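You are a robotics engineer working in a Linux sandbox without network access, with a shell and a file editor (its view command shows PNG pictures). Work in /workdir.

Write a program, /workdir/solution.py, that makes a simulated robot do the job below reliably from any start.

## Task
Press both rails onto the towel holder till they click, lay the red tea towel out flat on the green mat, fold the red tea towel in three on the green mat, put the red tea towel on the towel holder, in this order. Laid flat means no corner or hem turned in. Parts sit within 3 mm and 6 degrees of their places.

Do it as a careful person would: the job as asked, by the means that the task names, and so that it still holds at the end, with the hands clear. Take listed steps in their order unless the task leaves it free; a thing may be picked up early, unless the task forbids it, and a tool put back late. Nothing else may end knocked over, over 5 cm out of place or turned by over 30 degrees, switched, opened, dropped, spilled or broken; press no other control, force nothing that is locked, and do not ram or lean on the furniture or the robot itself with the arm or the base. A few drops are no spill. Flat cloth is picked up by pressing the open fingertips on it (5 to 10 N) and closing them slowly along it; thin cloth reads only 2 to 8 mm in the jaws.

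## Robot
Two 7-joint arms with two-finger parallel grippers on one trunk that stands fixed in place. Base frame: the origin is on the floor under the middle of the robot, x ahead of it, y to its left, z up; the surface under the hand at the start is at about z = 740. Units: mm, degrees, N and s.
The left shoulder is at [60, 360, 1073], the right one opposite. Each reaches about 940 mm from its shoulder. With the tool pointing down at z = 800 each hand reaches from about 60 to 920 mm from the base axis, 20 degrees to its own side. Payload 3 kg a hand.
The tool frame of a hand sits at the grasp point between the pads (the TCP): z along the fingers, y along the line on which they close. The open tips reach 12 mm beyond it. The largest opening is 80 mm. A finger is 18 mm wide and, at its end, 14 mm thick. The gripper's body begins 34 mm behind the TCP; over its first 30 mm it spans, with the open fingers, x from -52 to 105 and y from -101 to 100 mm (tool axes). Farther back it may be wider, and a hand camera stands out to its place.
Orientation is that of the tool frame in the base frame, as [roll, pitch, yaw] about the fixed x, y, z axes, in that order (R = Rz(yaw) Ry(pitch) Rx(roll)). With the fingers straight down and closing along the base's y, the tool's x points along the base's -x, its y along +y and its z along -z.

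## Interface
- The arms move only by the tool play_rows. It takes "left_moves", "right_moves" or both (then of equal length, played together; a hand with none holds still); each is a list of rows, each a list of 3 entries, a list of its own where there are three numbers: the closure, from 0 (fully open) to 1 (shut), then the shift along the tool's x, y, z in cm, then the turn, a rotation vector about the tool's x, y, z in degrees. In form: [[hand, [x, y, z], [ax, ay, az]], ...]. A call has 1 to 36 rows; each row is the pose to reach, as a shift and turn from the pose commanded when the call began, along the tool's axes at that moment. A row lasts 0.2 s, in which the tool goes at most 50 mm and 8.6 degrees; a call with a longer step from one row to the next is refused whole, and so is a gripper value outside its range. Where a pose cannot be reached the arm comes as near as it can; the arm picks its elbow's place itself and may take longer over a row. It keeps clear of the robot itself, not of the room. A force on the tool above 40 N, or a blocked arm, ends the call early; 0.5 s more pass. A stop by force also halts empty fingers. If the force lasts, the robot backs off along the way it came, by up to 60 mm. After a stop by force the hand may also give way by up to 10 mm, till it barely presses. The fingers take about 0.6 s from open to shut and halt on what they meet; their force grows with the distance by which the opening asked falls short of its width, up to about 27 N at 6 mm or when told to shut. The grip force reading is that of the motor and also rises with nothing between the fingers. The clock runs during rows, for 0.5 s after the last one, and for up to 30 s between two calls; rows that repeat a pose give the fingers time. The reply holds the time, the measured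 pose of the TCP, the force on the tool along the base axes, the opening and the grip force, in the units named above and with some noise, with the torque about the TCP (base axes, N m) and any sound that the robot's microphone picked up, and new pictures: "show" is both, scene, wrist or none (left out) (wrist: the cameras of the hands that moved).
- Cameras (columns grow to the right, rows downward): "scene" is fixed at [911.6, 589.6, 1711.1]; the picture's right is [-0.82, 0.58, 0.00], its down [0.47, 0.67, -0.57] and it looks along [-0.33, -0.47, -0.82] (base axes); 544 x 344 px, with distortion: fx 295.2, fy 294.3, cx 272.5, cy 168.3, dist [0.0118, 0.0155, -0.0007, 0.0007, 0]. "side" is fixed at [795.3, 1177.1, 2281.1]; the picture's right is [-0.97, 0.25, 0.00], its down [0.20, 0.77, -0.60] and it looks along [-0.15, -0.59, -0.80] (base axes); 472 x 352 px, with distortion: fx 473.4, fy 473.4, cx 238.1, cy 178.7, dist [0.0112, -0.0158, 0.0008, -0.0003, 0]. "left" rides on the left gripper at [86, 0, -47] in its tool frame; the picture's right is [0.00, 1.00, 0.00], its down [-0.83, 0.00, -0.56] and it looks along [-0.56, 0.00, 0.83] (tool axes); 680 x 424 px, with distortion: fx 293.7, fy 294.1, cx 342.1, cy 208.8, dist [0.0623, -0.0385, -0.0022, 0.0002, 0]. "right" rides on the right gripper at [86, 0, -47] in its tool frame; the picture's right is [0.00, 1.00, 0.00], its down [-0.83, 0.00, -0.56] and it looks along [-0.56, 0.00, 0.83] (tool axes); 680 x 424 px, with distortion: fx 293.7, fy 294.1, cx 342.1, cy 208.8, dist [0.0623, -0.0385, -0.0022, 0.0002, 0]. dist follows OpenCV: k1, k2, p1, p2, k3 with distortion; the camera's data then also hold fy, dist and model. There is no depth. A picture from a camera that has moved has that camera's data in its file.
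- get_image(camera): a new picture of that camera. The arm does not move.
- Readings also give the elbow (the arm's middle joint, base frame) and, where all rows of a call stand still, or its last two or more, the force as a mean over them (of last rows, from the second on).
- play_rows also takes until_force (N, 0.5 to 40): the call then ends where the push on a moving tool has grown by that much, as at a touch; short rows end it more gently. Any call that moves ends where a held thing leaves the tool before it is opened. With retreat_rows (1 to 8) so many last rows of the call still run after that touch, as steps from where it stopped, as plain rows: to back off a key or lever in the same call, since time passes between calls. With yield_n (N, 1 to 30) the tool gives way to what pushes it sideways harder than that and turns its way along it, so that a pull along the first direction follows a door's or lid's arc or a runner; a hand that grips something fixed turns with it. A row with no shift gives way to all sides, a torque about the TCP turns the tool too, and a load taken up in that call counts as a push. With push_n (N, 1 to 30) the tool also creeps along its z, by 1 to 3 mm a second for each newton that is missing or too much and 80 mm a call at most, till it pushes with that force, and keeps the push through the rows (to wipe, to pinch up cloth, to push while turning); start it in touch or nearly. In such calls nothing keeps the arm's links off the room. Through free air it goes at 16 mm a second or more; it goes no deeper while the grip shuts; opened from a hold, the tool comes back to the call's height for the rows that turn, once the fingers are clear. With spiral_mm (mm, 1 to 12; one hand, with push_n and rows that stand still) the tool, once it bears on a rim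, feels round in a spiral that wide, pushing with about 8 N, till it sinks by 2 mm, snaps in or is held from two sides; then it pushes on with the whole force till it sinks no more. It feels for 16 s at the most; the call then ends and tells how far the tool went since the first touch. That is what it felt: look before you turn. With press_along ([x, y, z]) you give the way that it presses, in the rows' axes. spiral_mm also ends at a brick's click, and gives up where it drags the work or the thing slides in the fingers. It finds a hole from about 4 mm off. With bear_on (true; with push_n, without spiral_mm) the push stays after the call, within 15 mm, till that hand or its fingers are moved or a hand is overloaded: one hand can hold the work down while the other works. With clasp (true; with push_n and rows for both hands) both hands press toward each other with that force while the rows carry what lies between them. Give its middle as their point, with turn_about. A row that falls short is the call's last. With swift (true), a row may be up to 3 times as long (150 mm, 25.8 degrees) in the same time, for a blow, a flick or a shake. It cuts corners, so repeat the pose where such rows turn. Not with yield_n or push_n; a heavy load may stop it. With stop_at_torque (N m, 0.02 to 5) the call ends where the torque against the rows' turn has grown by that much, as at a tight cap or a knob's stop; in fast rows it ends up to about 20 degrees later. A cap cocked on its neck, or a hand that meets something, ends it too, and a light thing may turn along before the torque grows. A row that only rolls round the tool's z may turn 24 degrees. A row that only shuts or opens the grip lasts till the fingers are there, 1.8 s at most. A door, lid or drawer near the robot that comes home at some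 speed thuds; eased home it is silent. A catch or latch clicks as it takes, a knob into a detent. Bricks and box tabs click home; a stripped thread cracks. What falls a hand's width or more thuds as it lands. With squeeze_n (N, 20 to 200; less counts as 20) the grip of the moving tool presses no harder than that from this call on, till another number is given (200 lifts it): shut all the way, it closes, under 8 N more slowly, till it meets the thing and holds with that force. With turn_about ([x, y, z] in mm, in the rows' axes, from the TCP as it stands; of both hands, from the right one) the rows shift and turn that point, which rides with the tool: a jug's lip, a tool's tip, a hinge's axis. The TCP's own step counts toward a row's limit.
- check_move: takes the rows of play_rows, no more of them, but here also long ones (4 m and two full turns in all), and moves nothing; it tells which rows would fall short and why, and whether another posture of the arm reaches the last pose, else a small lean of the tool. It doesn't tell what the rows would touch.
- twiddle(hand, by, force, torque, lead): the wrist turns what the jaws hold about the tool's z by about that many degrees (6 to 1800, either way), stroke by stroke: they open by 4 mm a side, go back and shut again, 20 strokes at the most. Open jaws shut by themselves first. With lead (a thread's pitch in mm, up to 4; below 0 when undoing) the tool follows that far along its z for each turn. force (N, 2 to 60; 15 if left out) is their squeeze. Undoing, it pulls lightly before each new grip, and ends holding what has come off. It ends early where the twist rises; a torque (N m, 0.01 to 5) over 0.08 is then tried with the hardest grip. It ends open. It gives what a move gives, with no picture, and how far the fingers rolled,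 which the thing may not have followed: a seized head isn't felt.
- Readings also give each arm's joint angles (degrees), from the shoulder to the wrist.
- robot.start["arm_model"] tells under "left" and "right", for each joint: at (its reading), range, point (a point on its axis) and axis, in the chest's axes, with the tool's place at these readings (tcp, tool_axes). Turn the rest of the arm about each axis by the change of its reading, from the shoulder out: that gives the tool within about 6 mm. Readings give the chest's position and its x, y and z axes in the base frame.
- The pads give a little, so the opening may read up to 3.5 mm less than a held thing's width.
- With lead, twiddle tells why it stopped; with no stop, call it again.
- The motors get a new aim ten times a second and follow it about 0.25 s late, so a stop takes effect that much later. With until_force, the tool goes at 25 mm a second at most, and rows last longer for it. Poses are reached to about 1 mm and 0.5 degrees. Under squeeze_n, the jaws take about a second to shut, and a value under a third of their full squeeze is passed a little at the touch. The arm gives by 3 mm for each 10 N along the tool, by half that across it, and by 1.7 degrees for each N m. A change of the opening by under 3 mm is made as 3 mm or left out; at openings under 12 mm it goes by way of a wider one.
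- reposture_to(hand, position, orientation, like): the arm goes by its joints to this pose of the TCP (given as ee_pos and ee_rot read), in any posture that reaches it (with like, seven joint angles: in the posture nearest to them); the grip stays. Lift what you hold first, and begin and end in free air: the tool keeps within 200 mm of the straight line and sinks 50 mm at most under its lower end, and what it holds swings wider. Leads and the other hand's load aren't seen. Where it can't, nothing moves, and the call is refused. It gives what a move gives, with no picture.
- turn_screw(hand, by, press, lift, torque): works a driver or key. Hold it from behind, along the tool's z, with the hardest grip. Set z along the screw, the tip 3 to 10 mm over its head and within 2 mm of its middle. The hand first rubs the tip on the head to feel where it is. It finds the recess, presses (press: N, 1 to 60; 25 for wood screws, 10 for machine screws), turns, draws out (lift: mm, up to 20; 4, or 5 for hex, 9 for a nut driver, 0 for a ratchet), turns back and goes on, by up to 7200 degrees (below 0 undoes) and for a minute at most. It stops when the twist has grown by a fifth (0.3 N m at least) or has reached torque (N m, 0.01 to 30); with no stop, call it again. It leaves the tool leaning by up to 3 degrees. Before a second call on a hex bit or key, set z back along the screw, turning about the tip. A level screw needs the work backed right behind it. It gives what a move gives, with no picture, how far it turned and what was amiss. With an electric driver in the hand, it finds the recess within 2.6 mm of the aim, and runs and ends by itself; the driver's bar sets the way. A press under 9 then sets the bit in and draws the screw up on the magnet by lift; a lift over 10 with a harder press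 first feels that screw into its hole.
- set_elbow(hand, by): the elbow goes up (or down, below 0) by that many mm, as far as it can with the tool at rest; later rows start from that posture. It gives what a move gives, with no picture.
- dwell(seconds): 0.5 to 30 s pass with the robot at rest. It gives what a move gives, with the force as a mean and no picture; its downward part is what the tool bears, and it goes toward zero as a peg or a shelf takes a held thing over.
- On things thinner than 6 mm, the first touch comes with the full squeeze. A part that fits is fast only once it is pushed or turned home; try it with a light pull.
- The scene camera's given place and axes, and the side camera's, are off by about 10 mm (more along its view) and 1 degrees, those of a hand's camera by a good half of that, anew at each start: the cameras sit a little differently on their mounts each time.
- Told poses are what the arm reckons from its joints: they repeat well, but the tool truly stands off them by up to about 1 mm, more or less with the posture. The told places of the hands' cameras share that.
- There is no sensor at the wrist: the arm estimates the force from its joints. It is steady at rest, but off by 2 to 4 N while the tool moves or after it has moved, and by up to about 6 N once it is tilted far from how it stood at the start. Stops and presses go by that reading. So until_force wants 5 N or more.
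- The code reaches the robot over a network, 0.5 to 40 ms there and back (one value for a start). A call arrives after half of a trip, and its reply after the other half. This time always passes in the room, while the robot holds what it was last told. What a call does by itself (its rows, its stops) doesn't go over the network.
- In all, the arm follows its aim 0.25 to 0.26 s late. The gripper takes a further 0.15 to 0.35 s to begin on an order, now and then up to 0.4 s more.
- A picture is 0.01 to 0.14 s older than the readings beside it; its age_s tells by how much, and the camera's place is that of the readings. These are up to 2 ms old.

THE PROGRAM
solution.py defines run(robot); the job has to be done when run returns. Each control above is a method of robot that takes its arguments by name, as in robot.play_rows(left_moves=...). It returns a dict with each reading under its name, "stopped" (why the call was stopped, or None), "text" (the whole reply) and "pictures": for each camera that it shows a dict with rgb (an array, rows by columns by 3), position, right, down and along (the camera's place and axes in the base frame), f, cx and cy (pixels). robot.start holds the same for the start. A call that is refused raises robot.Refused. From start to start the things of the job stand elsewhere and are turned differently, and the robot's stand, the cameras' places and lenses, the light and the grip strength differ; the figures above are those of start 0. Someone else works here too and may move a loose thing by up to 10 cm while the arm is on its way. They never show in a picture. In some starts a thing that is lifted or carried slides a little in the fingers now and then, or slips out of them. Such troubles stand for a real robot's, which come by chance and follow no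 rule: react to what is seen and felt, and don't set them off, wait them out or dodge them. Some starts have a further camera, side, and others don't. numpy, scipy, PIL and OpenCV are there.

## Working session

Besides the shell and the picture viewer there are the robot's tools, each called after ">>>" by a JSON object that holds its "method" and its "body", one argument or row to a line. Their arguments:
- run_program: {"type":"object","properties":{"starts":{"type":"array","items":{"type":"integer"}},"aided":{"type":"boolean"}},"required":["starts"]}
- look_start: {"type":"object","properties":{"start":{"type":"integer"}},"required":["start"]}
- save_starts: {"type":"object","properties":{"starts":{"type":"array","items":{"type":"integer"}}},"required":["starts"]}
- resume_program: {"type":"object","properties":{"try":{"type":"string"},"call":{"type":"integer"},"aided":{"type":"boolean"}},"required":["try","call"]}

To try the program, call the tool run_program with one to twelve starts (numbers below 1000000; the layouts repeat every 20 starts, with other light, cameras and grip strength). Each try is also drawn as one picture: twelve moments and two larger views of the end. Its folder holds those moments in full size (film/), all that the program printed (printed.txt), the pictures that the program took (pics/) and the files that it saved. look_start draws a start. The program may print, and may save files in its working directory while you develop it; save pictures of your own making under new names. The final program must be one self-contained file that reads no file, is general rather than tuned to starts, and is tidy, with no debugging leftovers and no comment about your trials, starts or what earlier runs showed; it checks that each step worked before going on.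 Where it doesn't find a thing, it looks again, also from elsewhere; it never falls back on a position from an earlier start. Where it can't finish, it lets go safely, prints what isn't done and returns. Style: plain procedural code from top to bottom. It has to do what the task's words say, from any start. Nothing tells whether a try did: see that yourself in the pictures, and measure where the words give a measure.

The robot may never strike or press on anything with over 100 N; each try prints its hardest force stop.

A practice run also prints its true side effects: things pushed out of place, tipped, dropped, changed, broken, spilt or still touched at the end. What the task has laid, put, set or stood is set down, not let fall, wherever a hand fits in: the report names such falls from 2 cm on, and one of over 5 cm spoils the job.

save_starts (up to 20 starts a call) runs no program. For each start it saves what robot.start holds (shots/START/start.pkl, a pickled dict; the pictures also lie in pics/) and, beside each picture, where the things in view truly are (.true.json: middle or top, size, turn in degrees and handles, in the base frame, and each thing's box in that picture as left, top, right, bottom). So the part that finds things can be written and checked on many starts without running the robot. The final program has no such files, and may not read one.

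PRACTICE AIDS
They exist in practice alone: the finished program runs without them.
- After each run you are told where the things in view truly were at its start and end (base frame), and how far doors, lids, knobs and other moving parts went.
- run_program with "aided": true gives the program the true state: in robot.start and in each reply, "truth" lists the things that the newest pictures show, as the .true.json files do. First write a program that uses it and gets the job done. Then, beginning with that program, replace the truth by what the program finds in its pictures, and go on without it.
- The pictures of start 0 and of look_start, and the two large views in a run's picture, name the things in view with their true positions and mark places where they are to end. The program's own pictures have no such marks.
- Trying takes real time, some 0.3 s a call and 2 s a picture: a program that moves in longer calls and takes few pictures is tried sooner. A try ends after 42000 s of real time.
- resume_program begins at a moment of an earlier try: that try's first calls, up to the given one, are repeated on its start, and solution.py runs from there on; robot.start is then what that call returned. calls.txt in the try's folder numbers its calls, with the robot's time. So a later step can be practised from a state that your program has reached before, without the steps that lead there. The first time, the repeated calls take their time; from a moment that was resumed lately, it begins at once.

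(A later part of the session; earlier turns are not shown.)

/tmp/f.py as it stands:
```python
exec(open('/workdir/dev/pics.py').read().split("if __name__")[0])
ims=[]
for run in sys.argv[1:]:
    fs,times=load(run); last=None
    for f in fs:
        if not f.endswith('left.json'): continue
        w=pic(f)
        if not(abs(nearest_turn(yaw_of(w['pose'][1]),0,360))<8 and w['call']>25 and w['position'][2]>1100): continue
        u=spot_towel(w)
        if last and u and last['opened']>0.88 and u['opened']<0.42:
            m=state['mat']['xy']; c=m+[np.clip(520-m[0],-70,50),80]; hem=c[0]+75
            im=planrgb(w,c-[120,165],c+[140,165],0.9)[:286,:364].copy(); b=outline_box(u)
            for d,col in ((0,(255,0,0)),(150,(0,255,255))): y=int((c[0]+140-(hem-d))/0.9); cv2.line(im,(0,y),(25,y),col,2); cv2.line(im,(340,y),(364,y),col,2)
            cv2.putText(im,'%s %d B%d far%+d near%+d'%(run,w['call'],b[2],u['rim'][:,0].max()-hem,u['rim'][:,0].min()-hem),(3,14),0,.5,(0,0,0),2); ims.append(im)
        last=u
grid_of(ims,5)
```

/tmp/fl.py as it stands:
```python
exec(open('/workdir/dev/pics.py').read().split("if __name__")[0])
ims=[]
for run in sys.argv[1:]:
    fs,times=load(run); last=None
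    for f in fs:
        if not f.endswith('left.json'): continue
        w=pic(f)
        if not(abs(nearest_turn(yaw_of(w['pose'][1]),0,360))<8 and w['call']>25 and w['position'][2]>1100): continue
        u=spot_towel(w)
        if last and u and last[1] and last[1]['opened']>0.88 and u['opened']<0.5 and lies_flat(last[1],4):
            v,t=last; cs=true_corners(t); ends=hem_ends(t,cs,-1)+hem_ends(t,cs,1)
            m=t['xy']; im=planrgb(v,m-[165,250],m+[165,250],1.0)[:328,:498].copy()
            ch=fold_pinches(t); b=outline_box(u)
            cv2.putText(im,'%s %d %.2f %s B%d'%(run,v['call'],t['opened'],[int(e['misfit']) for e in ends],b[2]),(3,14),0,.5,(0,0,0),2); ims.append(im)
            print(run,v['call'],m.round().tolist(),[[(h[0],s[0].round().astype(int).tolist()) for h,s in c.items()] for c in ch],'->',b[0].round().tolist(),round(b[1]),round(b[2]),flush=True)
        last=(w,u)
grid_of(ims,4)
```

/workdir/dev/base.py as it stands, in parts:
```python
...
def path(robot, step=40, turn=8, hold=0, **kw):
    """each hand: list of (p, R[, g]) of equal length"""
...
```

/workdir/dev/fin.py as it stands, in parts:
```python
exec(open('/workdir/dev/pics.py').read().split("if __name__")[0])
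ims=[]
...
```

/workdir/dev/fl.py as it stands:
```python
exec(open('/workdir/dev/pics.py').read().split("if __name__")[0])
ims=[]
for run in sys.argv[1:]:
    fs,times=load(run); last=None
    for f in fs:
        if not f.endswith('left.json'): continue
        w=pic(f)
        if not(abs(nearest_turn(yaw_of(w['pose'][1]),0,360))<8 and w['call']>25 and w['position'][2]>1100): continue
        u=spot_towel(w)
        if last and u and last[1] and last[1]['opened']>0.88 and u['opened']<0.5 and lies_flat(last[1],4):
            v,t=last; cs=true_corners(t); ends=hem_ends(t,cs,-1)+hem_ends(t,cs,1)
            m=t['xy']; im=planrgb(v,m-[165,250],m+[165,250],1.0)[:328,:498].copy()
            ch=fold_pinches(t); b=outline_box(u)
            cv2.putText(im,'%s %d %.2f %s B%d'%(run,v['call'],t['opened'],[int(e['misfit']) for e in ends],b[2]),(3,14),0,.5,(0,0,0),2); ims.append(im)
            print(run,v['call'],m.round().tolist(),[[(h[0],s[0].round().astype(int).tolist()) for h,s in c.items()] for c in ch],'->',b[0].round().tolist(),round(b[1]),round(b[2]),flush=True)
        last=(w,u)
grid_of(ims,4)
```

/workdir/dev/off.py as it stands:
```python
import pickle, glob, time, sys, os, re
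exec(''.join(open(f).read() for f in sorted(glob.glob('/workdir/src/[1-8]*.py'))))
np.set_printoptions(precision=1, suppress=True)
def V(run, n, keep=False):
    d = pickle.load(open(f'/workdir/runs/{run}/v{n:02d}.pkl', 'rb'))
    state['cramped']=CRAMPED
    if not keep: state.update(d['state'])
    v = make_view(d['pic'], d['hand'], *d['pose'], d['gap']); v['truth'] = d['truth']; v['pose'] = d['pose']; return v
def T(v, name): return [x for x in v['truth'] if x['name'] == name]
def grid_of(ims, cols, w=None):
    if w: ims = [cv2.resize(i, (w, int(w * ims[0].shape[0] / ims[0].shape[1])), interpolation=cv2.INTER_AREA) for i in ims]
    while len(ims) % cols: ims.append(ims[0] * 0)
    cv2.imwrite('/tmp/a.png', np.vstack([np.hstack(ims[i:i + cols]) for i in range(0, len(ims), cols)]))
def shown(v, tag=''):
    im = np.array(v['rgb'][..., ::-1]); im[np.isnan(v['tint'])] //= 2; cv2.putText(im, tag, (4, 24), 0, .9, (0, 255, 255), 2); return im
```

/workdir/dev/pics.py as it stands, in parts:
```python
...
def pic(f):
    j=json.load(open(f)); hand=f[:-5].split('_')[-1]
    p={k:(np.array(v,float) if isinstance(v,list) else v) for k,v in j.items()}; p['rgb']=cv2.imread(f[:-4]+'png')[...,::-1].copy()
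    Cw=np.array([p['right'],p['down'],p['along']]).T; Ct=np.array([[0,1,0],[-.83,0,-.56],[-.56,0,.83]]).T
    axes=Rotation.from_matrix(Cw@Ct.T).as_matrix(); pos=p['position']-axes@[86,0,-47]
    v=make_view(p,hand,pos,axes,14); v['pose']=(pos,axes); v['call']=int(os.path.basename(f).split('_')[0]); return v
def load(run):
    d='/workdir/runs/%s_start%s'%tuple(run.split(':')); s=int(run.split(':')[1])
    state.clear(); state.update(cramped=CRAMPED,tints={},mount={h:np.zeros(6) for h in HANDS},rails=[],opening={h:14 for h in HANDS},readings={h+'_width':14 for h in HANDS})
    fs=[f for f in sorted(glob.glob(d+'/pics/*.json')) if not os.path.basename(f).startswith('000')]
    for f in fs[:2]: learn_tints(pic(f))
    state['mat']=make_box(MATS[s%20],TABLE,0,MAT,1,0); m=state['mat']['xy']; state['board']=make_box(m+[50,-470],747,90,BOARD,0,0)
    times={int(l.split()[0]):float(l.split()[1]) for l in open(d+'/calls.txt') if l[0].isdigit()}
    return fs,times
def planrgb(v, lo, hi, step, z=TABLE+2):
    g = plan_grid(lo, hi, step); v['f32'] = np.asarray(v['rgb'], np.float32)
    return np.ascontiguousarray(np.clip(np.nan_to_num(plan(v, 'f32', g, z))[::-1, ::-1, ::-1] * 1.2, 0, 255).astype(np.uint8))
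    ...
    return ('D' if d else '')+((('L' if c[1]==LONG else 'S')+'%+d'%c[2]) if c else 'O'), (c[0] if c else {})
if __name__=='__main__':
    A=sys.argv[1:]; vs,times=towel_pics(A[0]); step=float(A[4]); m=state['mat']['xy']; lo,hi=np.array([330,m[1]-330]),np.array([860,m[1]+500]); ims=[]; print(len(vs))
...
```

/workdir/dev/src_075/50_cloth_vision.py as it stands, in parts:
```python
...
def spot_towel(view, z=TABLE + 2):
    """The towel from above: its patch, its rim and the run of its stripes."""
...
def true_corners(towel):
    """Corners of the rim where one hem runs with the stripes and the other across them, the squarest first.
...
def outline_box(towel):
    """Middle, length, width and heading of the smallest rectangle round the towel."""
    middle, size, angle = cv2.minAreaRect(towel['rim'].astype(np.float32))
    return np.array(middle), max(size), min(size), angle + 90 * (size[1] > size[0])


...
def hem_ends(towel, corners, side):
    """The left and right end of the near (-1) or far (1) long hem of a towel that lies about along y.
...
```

View /tmp/fin075.png

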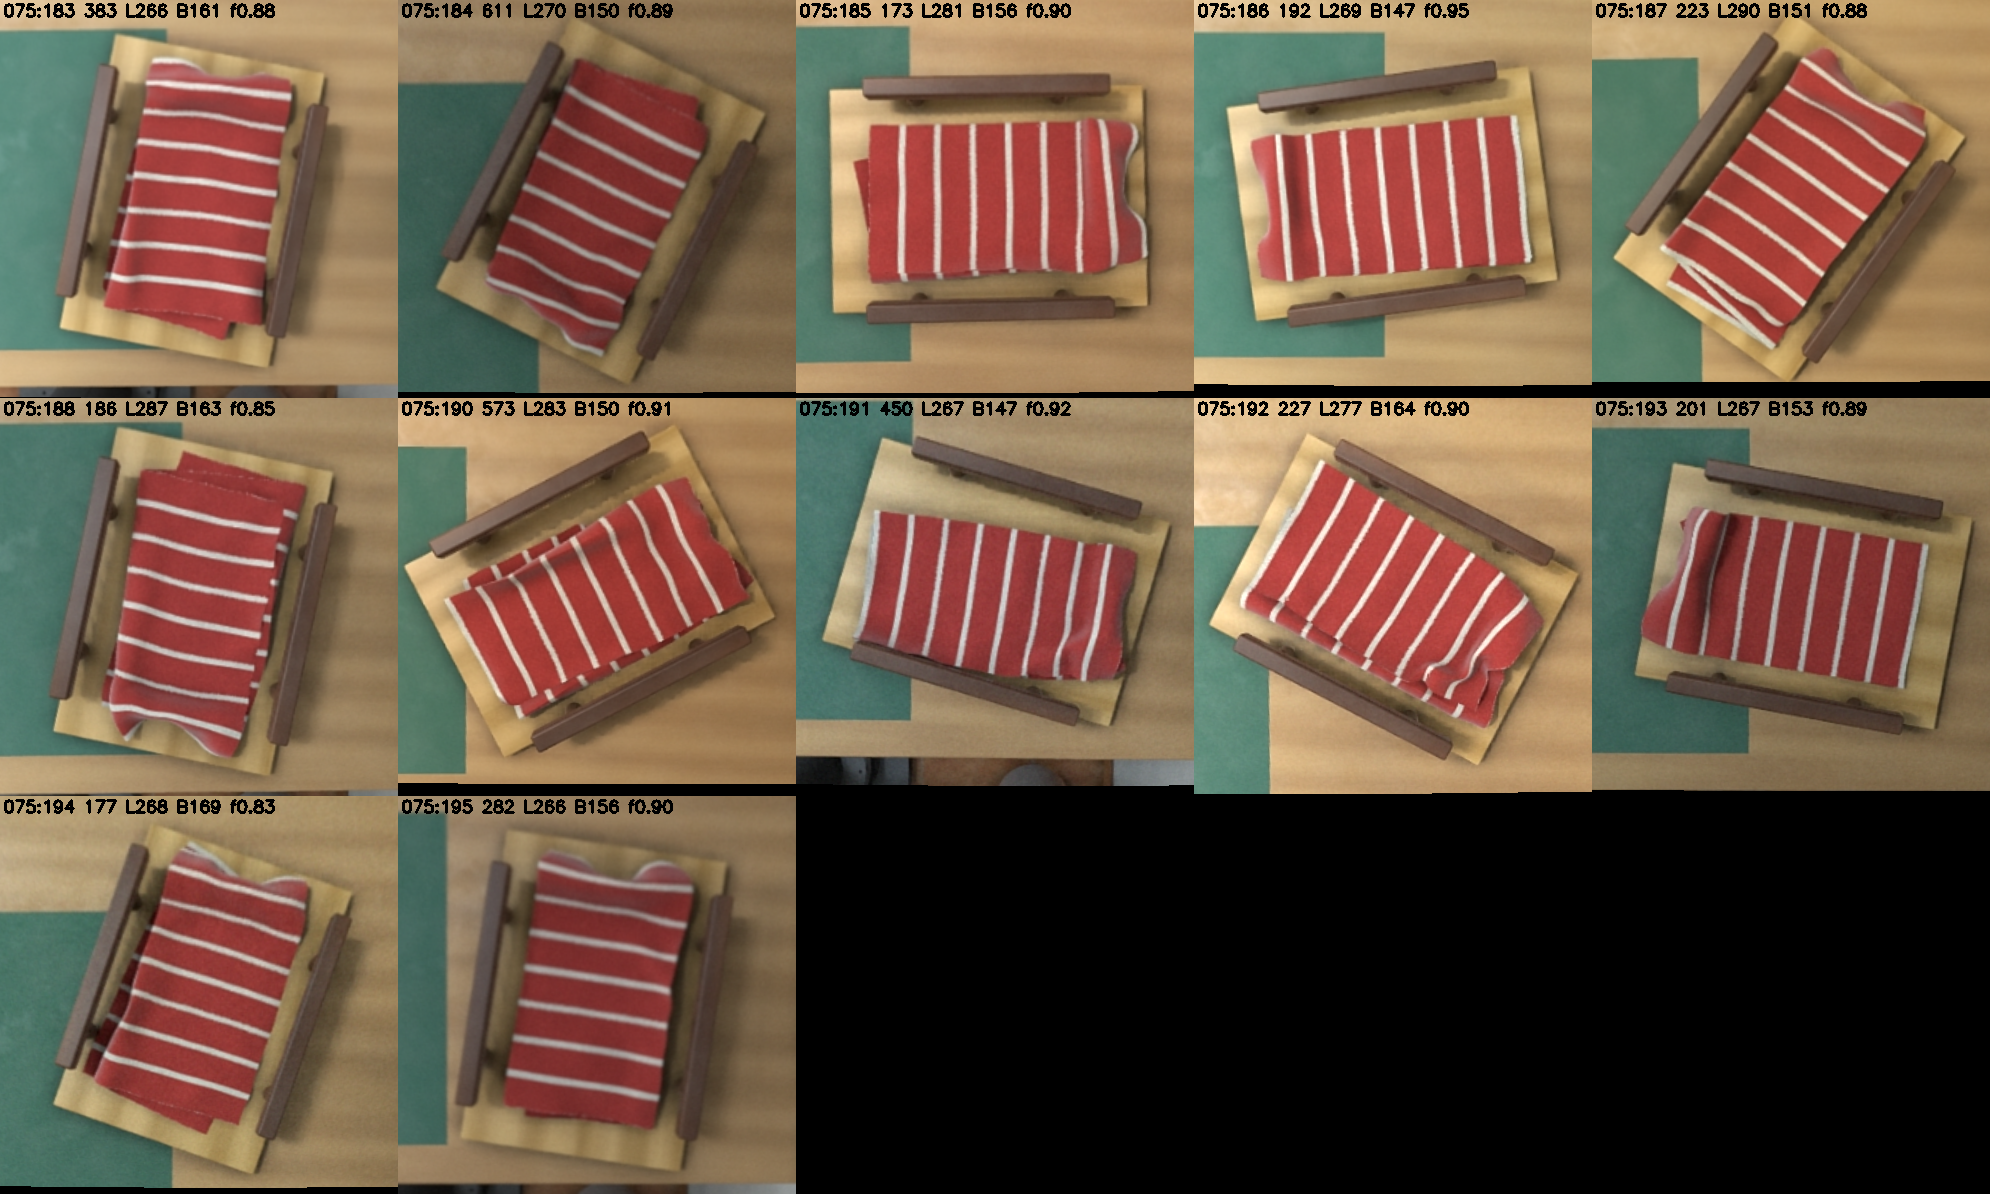

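```bash
cd /workdir; R="075:183 075:184 075:185 075:186 075:187 075:188 075:190 075:191 075:192 075:193 075:194 075:195"; python3 dev/fl.py $R; cp /tmp/a.png /tmp/fl075.png; python3 /tmp/f.py $R; cp /tmp/a.png /tmp/fo075.png; ls runs/075_start183; head -30 runs/075_start183/calls.txt
```

```text
075:183 350 [448.0, 38.0] [[('r', [320, 114]), ('l', [576, 114])], [('l', [316, -39]), ('r', [578, -38])], [('r', [316, -39]), ('l', [578, -38])]] -> [524.0, 121.0] 283 154
075:184 278 [463.0, -112.0] [[('l', [338, -183]), ('r', [586, -186])], [('l', [339, -36]), ('r', [588, -39])], [('r', [339, -36]), ('l', [588, -39])]] -> [532.0, -34.0] 278 147
075:184 579 [466.0, -109.0] [[('l', [340, -182]), ('r', [592, -183])], [('l', [344, -36]), ('r', [591, -36])], [('r', [344, -36]), ('l', [591, -36])]] -> [539.0, -32.0] 276 146
075:188 150 [628.0, -103.0] [[('l', [500, -171]), ('r', [750, -180])], [('l', [506, -22]), ('r', [756, -34])], [('r', [506, -22]), ('l', [756, -34])]] -> [563.0, -28.0] 295 149
075:190 541 [517.0, -54.0] [[('l', [388, -126]), ('r', [641, -132])], [('r', [402, 22]), ('l', [646, 18])], [('l', [402, 22]), ('r', [646, 18])], [('r', [388, -126]), ('l', [641, -132])]] -> [540.0, 29.0] 297 159
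075:191 417 [453.0, -106.0] [[('l', [326, -180]), ('r', [579, -186])], [('l', [327, -28]), ('r', [580, -38])], [('r', [327, -28]), ('l', [580, -38])]] -> [521.0, -28.0] 282 150
075:192 192 [457.0, 41.0] [[('r', [330, 116]), ('l', [579, 114])], [('l', [334, -32]), ('r', [584, -33])], [('r', [334, -32]), ('l', [584, -33])]] -> [525.0, 117.0] 298 154
075:193 165 [501.0, -1.0] [[('l', [372, -76]), ('r', [629, -74])], [('r', [374, 73]), ('l', [629, 74])], [('l', [374, 73]), ('r', [629, 74])], [('r', [372, -76]), ('l', [629, -74])]] -> [519.0, 84.0] 281 150
calls.txt
film
film.png
pics
printed.txt
solution.py
1 1.9 s play_rows
2 1.9 s get_image
3 2.0 s get_image
4 5.2 s play_rows
5 5.2 s get_image
6 8.3 s play_rows
7 8.3 s get_image
8 8.4 s get_image
9 12.3 s play_rows
10 12.3 s get_image
11 12.3 s get_image
12 15.0 s play_rows
13 15.0 s get_image
14 18.6 s play_rows
15 18.6 s get_image
16 19.6 s play_rows
17 21.2 s play_rows
18 22.6 s play_rows
19 24.3 s play_rows
20 26.4 s play_rows
21 28.3 s play_rows
22 30.2 s play_rows
23 31.3 s play_rows
24 34.6 s play_rows
25 34.6 s get_image
26 38.1 s play_rows
27 38.1 s get_image
28 39.0 s play_rows
29 40.6 s play_rows
30 42.0 s play_rows
```

View /tmp/fl075.png

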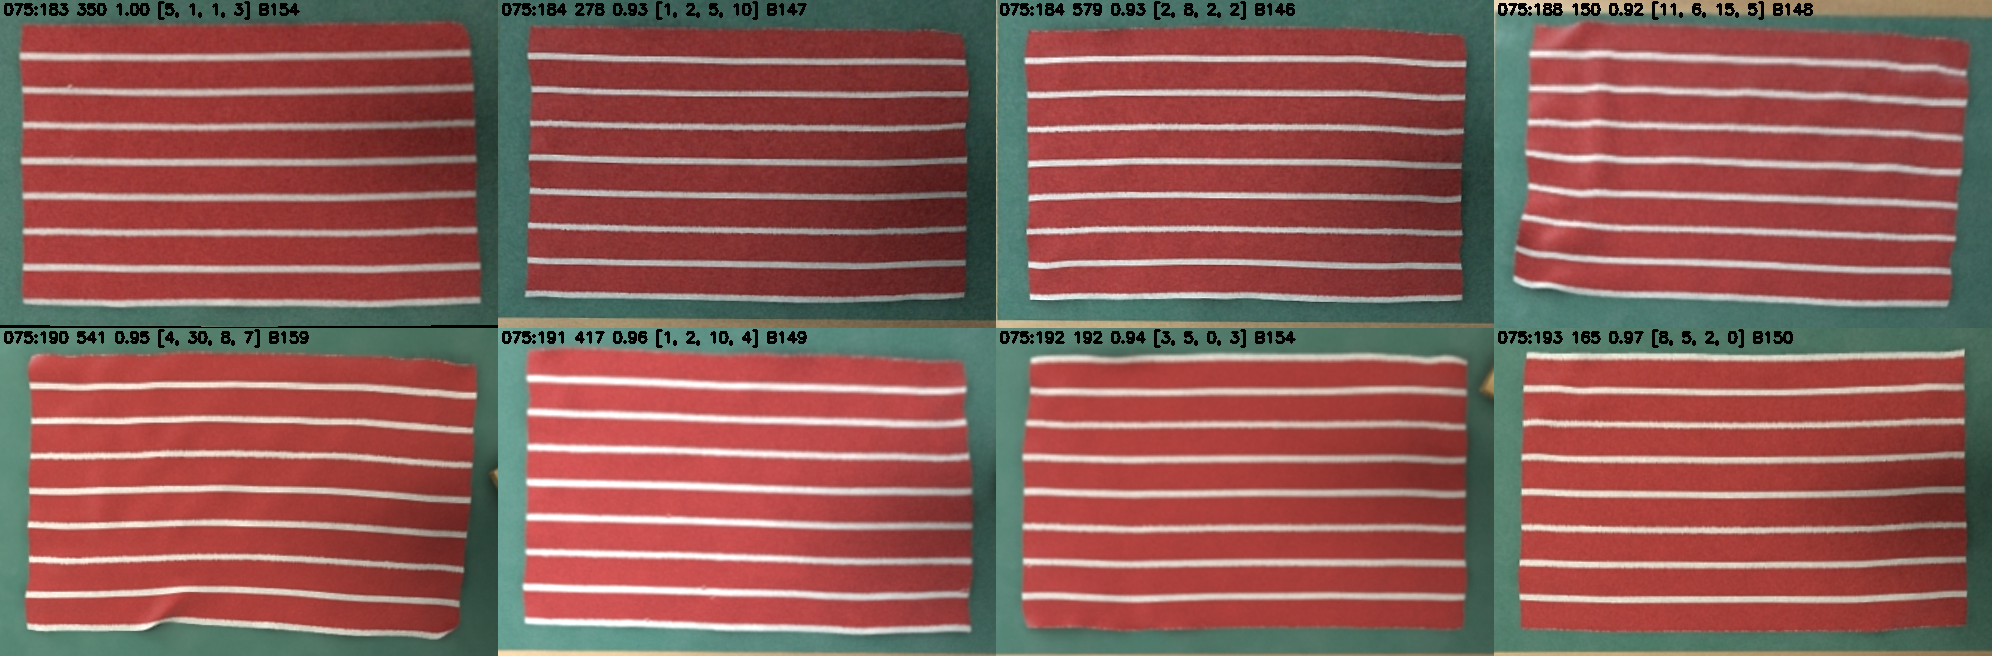

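View /tmp/fo075.png

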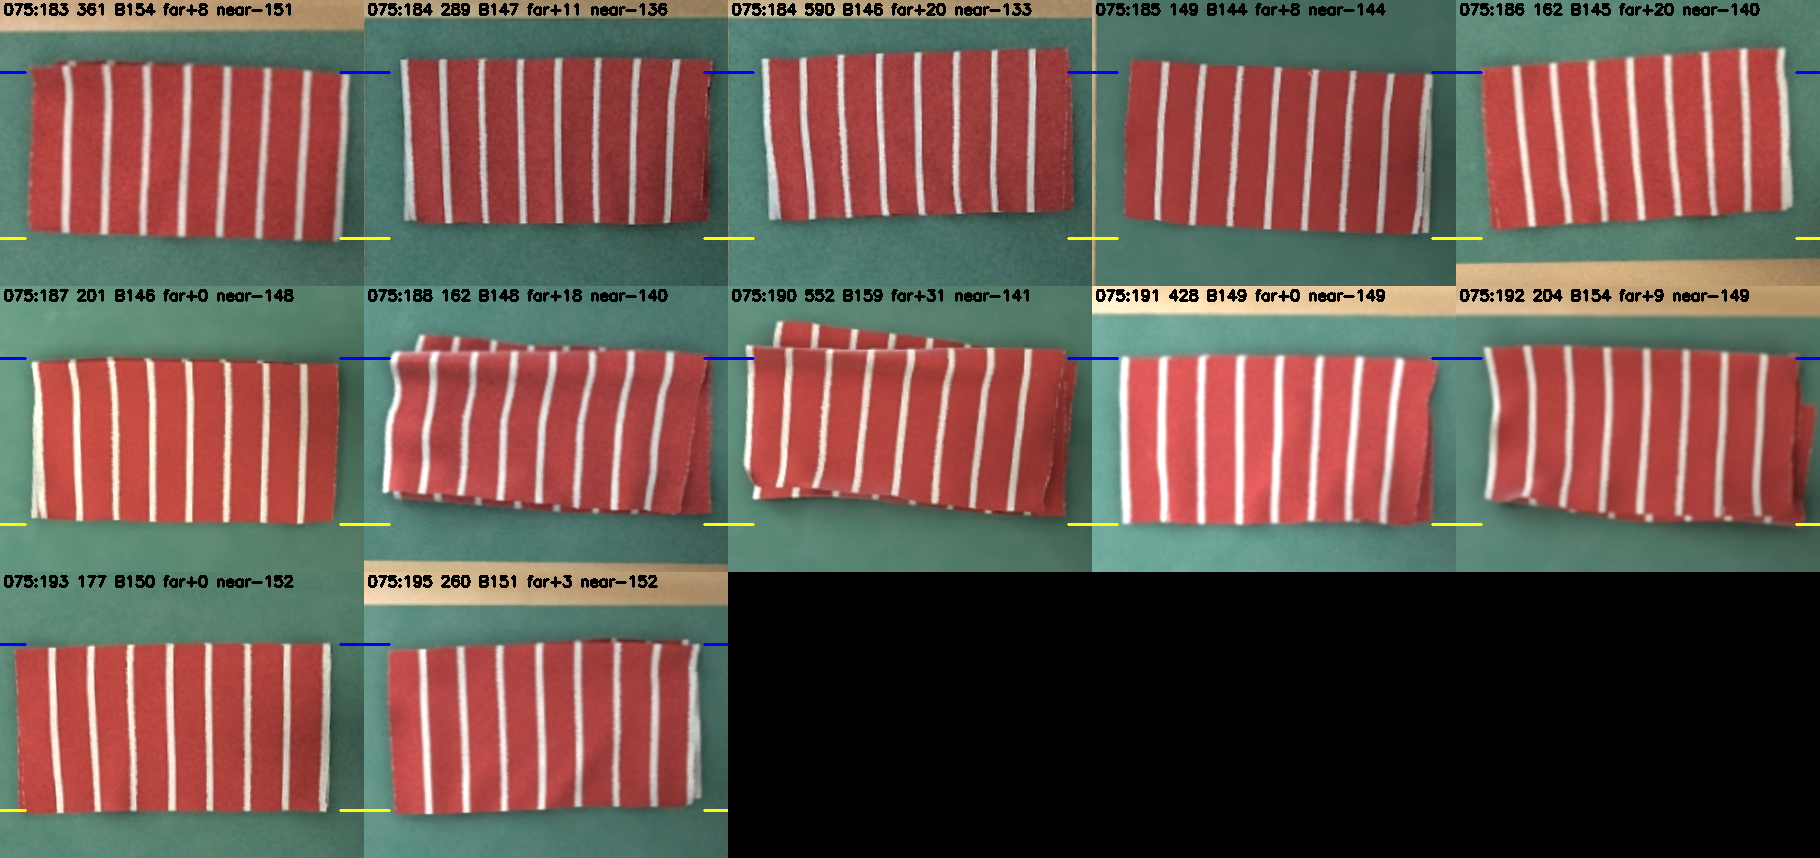

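```bash
cd /workdir; cat > /tmp/g.py <<'EOF'
exec(open('/workdir/dev/pics.py').read().split("if __name__")[0])
ims=[]
for run in sys.argv[1:]:
    fs,times=load(run)
    ls=[f for f in fs if f.endswith('left.json')]
    ws=[pic(f) for f in ls[-5:]]
    ws=[w for w in ws if w['position'][2]>1050][-2:]
    for w in ws:
        u=spot_towel(w); m=u['xy']; b=outline_box(u)
        im=planrgb(w,m-[165,250],m+[165,250],1.0)[:328,:498].copy()
        cv2.putText(im,'%s %d %.2f L%d B%d'%(run,w['call'],u['opened'],b[1],b[2]),(3,14),0,.5,(0,0,0),2); ims.append(im)
grid_of(ims,4)
EOF
python3 /tmp/g.py 075:185 075:186 075:187 075:194 075:195 075:190; cp /tmp/a.png /tmp/g075.png; cat dev/pics.py; cat dev/story.py | head -40
```

```text
# pics.py run:start first count cols step : plan views of the program's own towel pictures
exec(open('/workdir/dev/off.py').read())
import json
MATS={0:(470,-5),1:(620,45),2:(570,-55),3:(470,45),4:(470,-105),5:(520,-55),6:(620,-105),7:(570,45),8:(620,-105),9:(470,-105),10:(520,-55),11:(470,-105),12:(470,45),13:(520,-5),14:(620,-105),15:(470,-5),16:(470,-105),17:(470,-105),18:(420,-55),19:(570,-55)}
def pic(f):
    j=json.load(open(f)); hand=f[:-5].split('_')[-1]
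    p={k:(np.array(v,float) if isinstance(v,list) else v) for k,v in j.items()}; p['rgb']=cv2.imread(f[:-4]+'png')[...,::-1].copy()
    Cw=np.array([p['right'],p['down'],p['along']]).T; Ct=np.array([[0,1,0],[-.83,0,-.56],[-.56,0,.83]]).T
    axes=Rotation.from_matrix(Cw@Ct.T).as_matrix(); pos=p['position']-axes@[86,0,-47]
    v=make_view(p,hand,pos,axes,14); v['pose']=(pos,axes); v['call']=int(os.path.basename(f).split('_')[0]); return v
def load(run):
    d='/workdir/runs/%s_start%s'%tuple(run.split(':')); s=int(run.split(':')[1])
    state.clear(); state.update(cramped=CRAMPED,tints={},mount={h:np.zeros(6) for h in HANDS},rails=[],opening={h:14 for h in HANDS},readings={h+'_width':14 for h in HANDS})
    fs=[f for f in sorted(glob.glob(d+'/pics/*.json')) if not os.path.basename(f).startswith('000')]
    for f in fs[:2]: learn_tints(pic(f))
    state['mat']=make_box(MATS[s%20],TABLE,0,MAT,1,0); m=state['mat']['xy']; state['board']=make_box(m+[50,-470],747,90,BOARD,0,0)
    times={int(l.split()[0]):float(l.split()[1]) for l in open(d+'/calls.txt') if l[0].isdigit()}
    return fs,times
def planrgb(v, lo, hi, step, z=TABLE+2):
    g = plan_grid(lo, hi, step); v['f32'] = np.asarray(v['rgb'], np.float32)
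    return np.ascontiguousarray(np.clip(np.nan_to_num(plan(v, 'f32', g, z))[::-1, ::-1, ::-1] * 1.2, 0, 255).astype(np.uint8))
def towel_pics(run):
    fs,times=load(run); out=[]
    for f in fs:
        v=pic(f)
        if abs(nearest_turn(yaw_of(v['pose'][1]),0,360))<8 and v['call']>25 and v['position'][2]>1100: out.append(v)
    keep=[v for v,w in zip(out,out[1:]+[None]) if w is None or w['call']-v['call']>3]
    return keep,times
def decide(t):
    if lies_flat(t,0): return 'flat',{}
    d=hem_to_draw(t,work_place(),0); c=choose_hem(t,0)
    return ('D' if d else '')+((('L' if c[1]==LONG else 'S')+'%+d'%c[2]) if c else 'O'), (c[0] if c else {})
if __name__=='__main__':
    A=sys.argv[1:]; vs,times=towel_pics(A[0]); step=float(A[4]); m=state['mat']['xy']; lo,hi=np.array([330,m[1]-330]),np.array([860,m[1]+500]); ims=[]; print(len(vs))
    px=lambda p:(int((hi[1]-p[1])/step),int((hi[0]-p[0])/step))
    for v in vs[int(A[1]):int(A[1])+int(A[2])]:
        im=planrgb(v,lo,hi,step); t=spot_towel(v); tag=''
        if t and v['hand']=='left':
            tag,spots=decide(t)
            for h,(xy,yaw) in spots.items(): cv2.line(im,px(xy-30*way(yaw+90)),px(xy+30*way(yaw+90)),(255,80,0) if h=='left' else (0,255,255),2)
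        cv2.putText(im,'%d%s %.2f %s'%(v['call'],v['hand'][0],t['opened'] if t else 0,tag),(3,14),0,.5,(0,0,0),2); ims.append(im)
    grid_of(ims,int(A[3]))
import glob,re,sys,ast
for f in sorted(glob.glob('/workdir/runs/%s_*/log.txt'%sys.argv[1])):
    L=open(f).read().splitlines(); out=[]; last=''
    for i,l in enumerate(L):
        m=re.search(r'photo v(\d+) \w+ call \d+ ?([\d.]+)?',l)
        if m: last='%s:%s'%(m.group(1),(m.group(2) or '')[1:])
        t=l.split()[1] if len(l.split())>1 else ''
        if '< look_at_towel' in l: out.append('['+last+']')
        elif '> open_out' in l: out.append('O')
        elif '< grip_corner' in l: out.append('c' if 'None' not in l.split('grip_corner')[1][:6] else '-')
        elif '< grip_tip' in l: out.append('t' if 'True' in l else 't!')
        elif '< hang_and_trail' in l: out.append('T!' if 'None' in l else 'T')
        elif '< hang_and_lay' in l: out.append('L' if 'True' in l else 'L!')
        elif '> lay_flat' in l: out.append(('S' if '(280' in l else 'F')+('<' if ' -1' in l.split('lay_flat')[1][:13] else '+'))
        elif '> draw_hem' in l: out.append('D')
        elif '> fold_towel' in l: out.append('FOLD@'+t)
        elif '> carry_stack' in l: out.append('CARRY')
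        elif '> move_holder' in l: out.append('MOVE@'+t)
        elif '< pinch False' in l: out.append('p!')
        elif '! call' in l and 'stopped' in l and 'until_force' not in l: out.append('STOP'+re.search(r'call (\d+)',l).group(1))
    print(f.split('/')[-2],' '.join(out)); print()
```

View /tmp/g075.png

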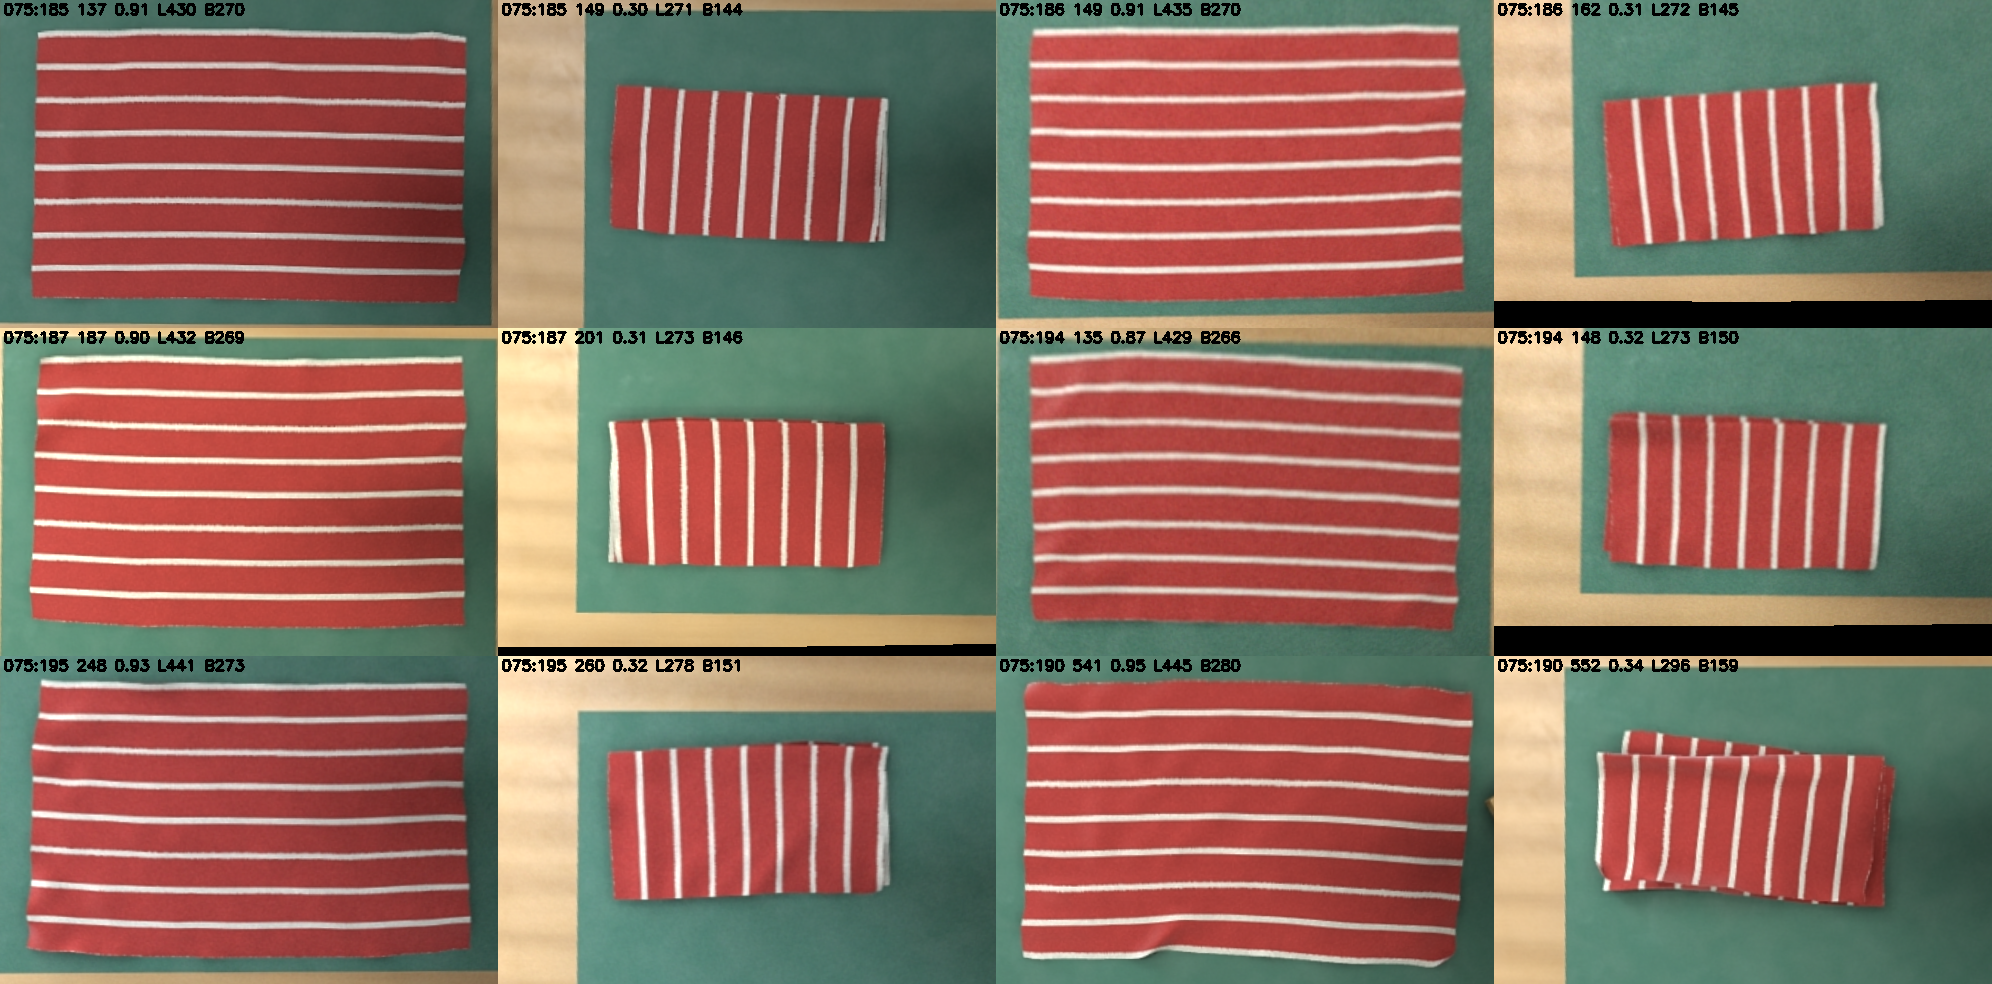

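```bash
cd /workdir; cat > /tmp/h.py <<'EOF'
exec(open('/workdir/dev/pics.py').read().split("if __name__")[0])
ims=[]
fs,times=load('075:190')
for n in ('541','552'):
    w=pic([f for f in fs if os.path.basename(f).startswith(n)][0]); u=spot_towel(w); m=u['xy']
    if n=='541':
        cs=true_corners(u); print([(c['xy'].round(),round(c['misfit'])) for c in cs]); ends=hem_ends(u,cs,-1)+hem_ends(u,cs,1); print([(c['xy'].round(),round(c['misfit'])) for c in ends])
        pts=[m+[-135,-215],m+[-135,80]]
    else: pts=[m+[-55,135]]
    for p in pts:
        im=planrgb(w,p-[45,55],p+[45,55],0.25)[:356,:436].copy(); cv2.putText(im,'190 '+n,(3,14),0,.5,(0,0,0),2); ims.append(im)
fs,times=load('075:184')
for f in fs:
    c=int(os.path.basename(f).split('_')[0])
    if 289<=c<=345:
        im=cv2.resize(cv2.imread(f[:-4]+'png'),(436,272)); im=np.vstack([im,np.zeros((84,436,3),np.uint8)]); cv2.putText(im,'184 %s %.0fs'%(os.path.basename(f),times.get(c,0)),(3,300),0,.6,(255,255,255),1); ims.append(im)
grid_of(ims,4)
EOF
python3 /tmp/h.py; grep -vE "^[0-9]+ [0-9.]+ s (play_rows|get_image)$" runs/075_start*/calls.txt | head -40
```

```text
[(array([380., 170.]), 4), (array([ 640., -280.]), 8), (array([654., 167.]), 9)]
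[(array([380., 170.]), 4), (array([ 370., -264.]), 30), (array([654., 167.]), 9), (array([ 640., -280.]), 8)]
runs/075_start183/calls.txt:42 74.7 s reposture_to
runs/075_start183/calls.txt:139 310.0 s reposture_to
runs/075_start183/calls.txt:188 431.5 s reposture_to
runs/075_start184/calls.txt:146 351.1 s reposture_to
runs/075_start184/calls.txt:267 663.5 s reposture_to
runs/075_start184/calls.txt:362 913.3 s set_elbow
runs/075_start185/calls.txt:139 341.9 s reposture_to
runs/075_start187/calls.txt:164 356.7 s reposture_to
runs/075_start190/calls.txt:187 445.6 s set_elbow
runs/075_start190/calls.txt:276 692.4 s reposture_to
runs/075_start190/calls.txt:453 1098.4 s reposture_to
runs/075_start190/calls.txt:513 1263.7 s reposture_to
runs/075_start191/calls.txt:382 923.0 s set_elbow
runs/075_start192/calls.txt:67 134.1 s reposture_to
runs/075_start192/calls.txt:177 410.6 s reposture_to
runs/075_start193/calls.txt:60 117.2 s reposture_to
runs/075_start194/calls.txt:100 229.7 s reposture_to
runs/075_start194/calls.txt:145 354.1 s reposture_to
runs/075_start195/calls.txt:165 391.1 s reposture_to
runs/075_start195/calls.txt:239 555.9 s reposture_to
```

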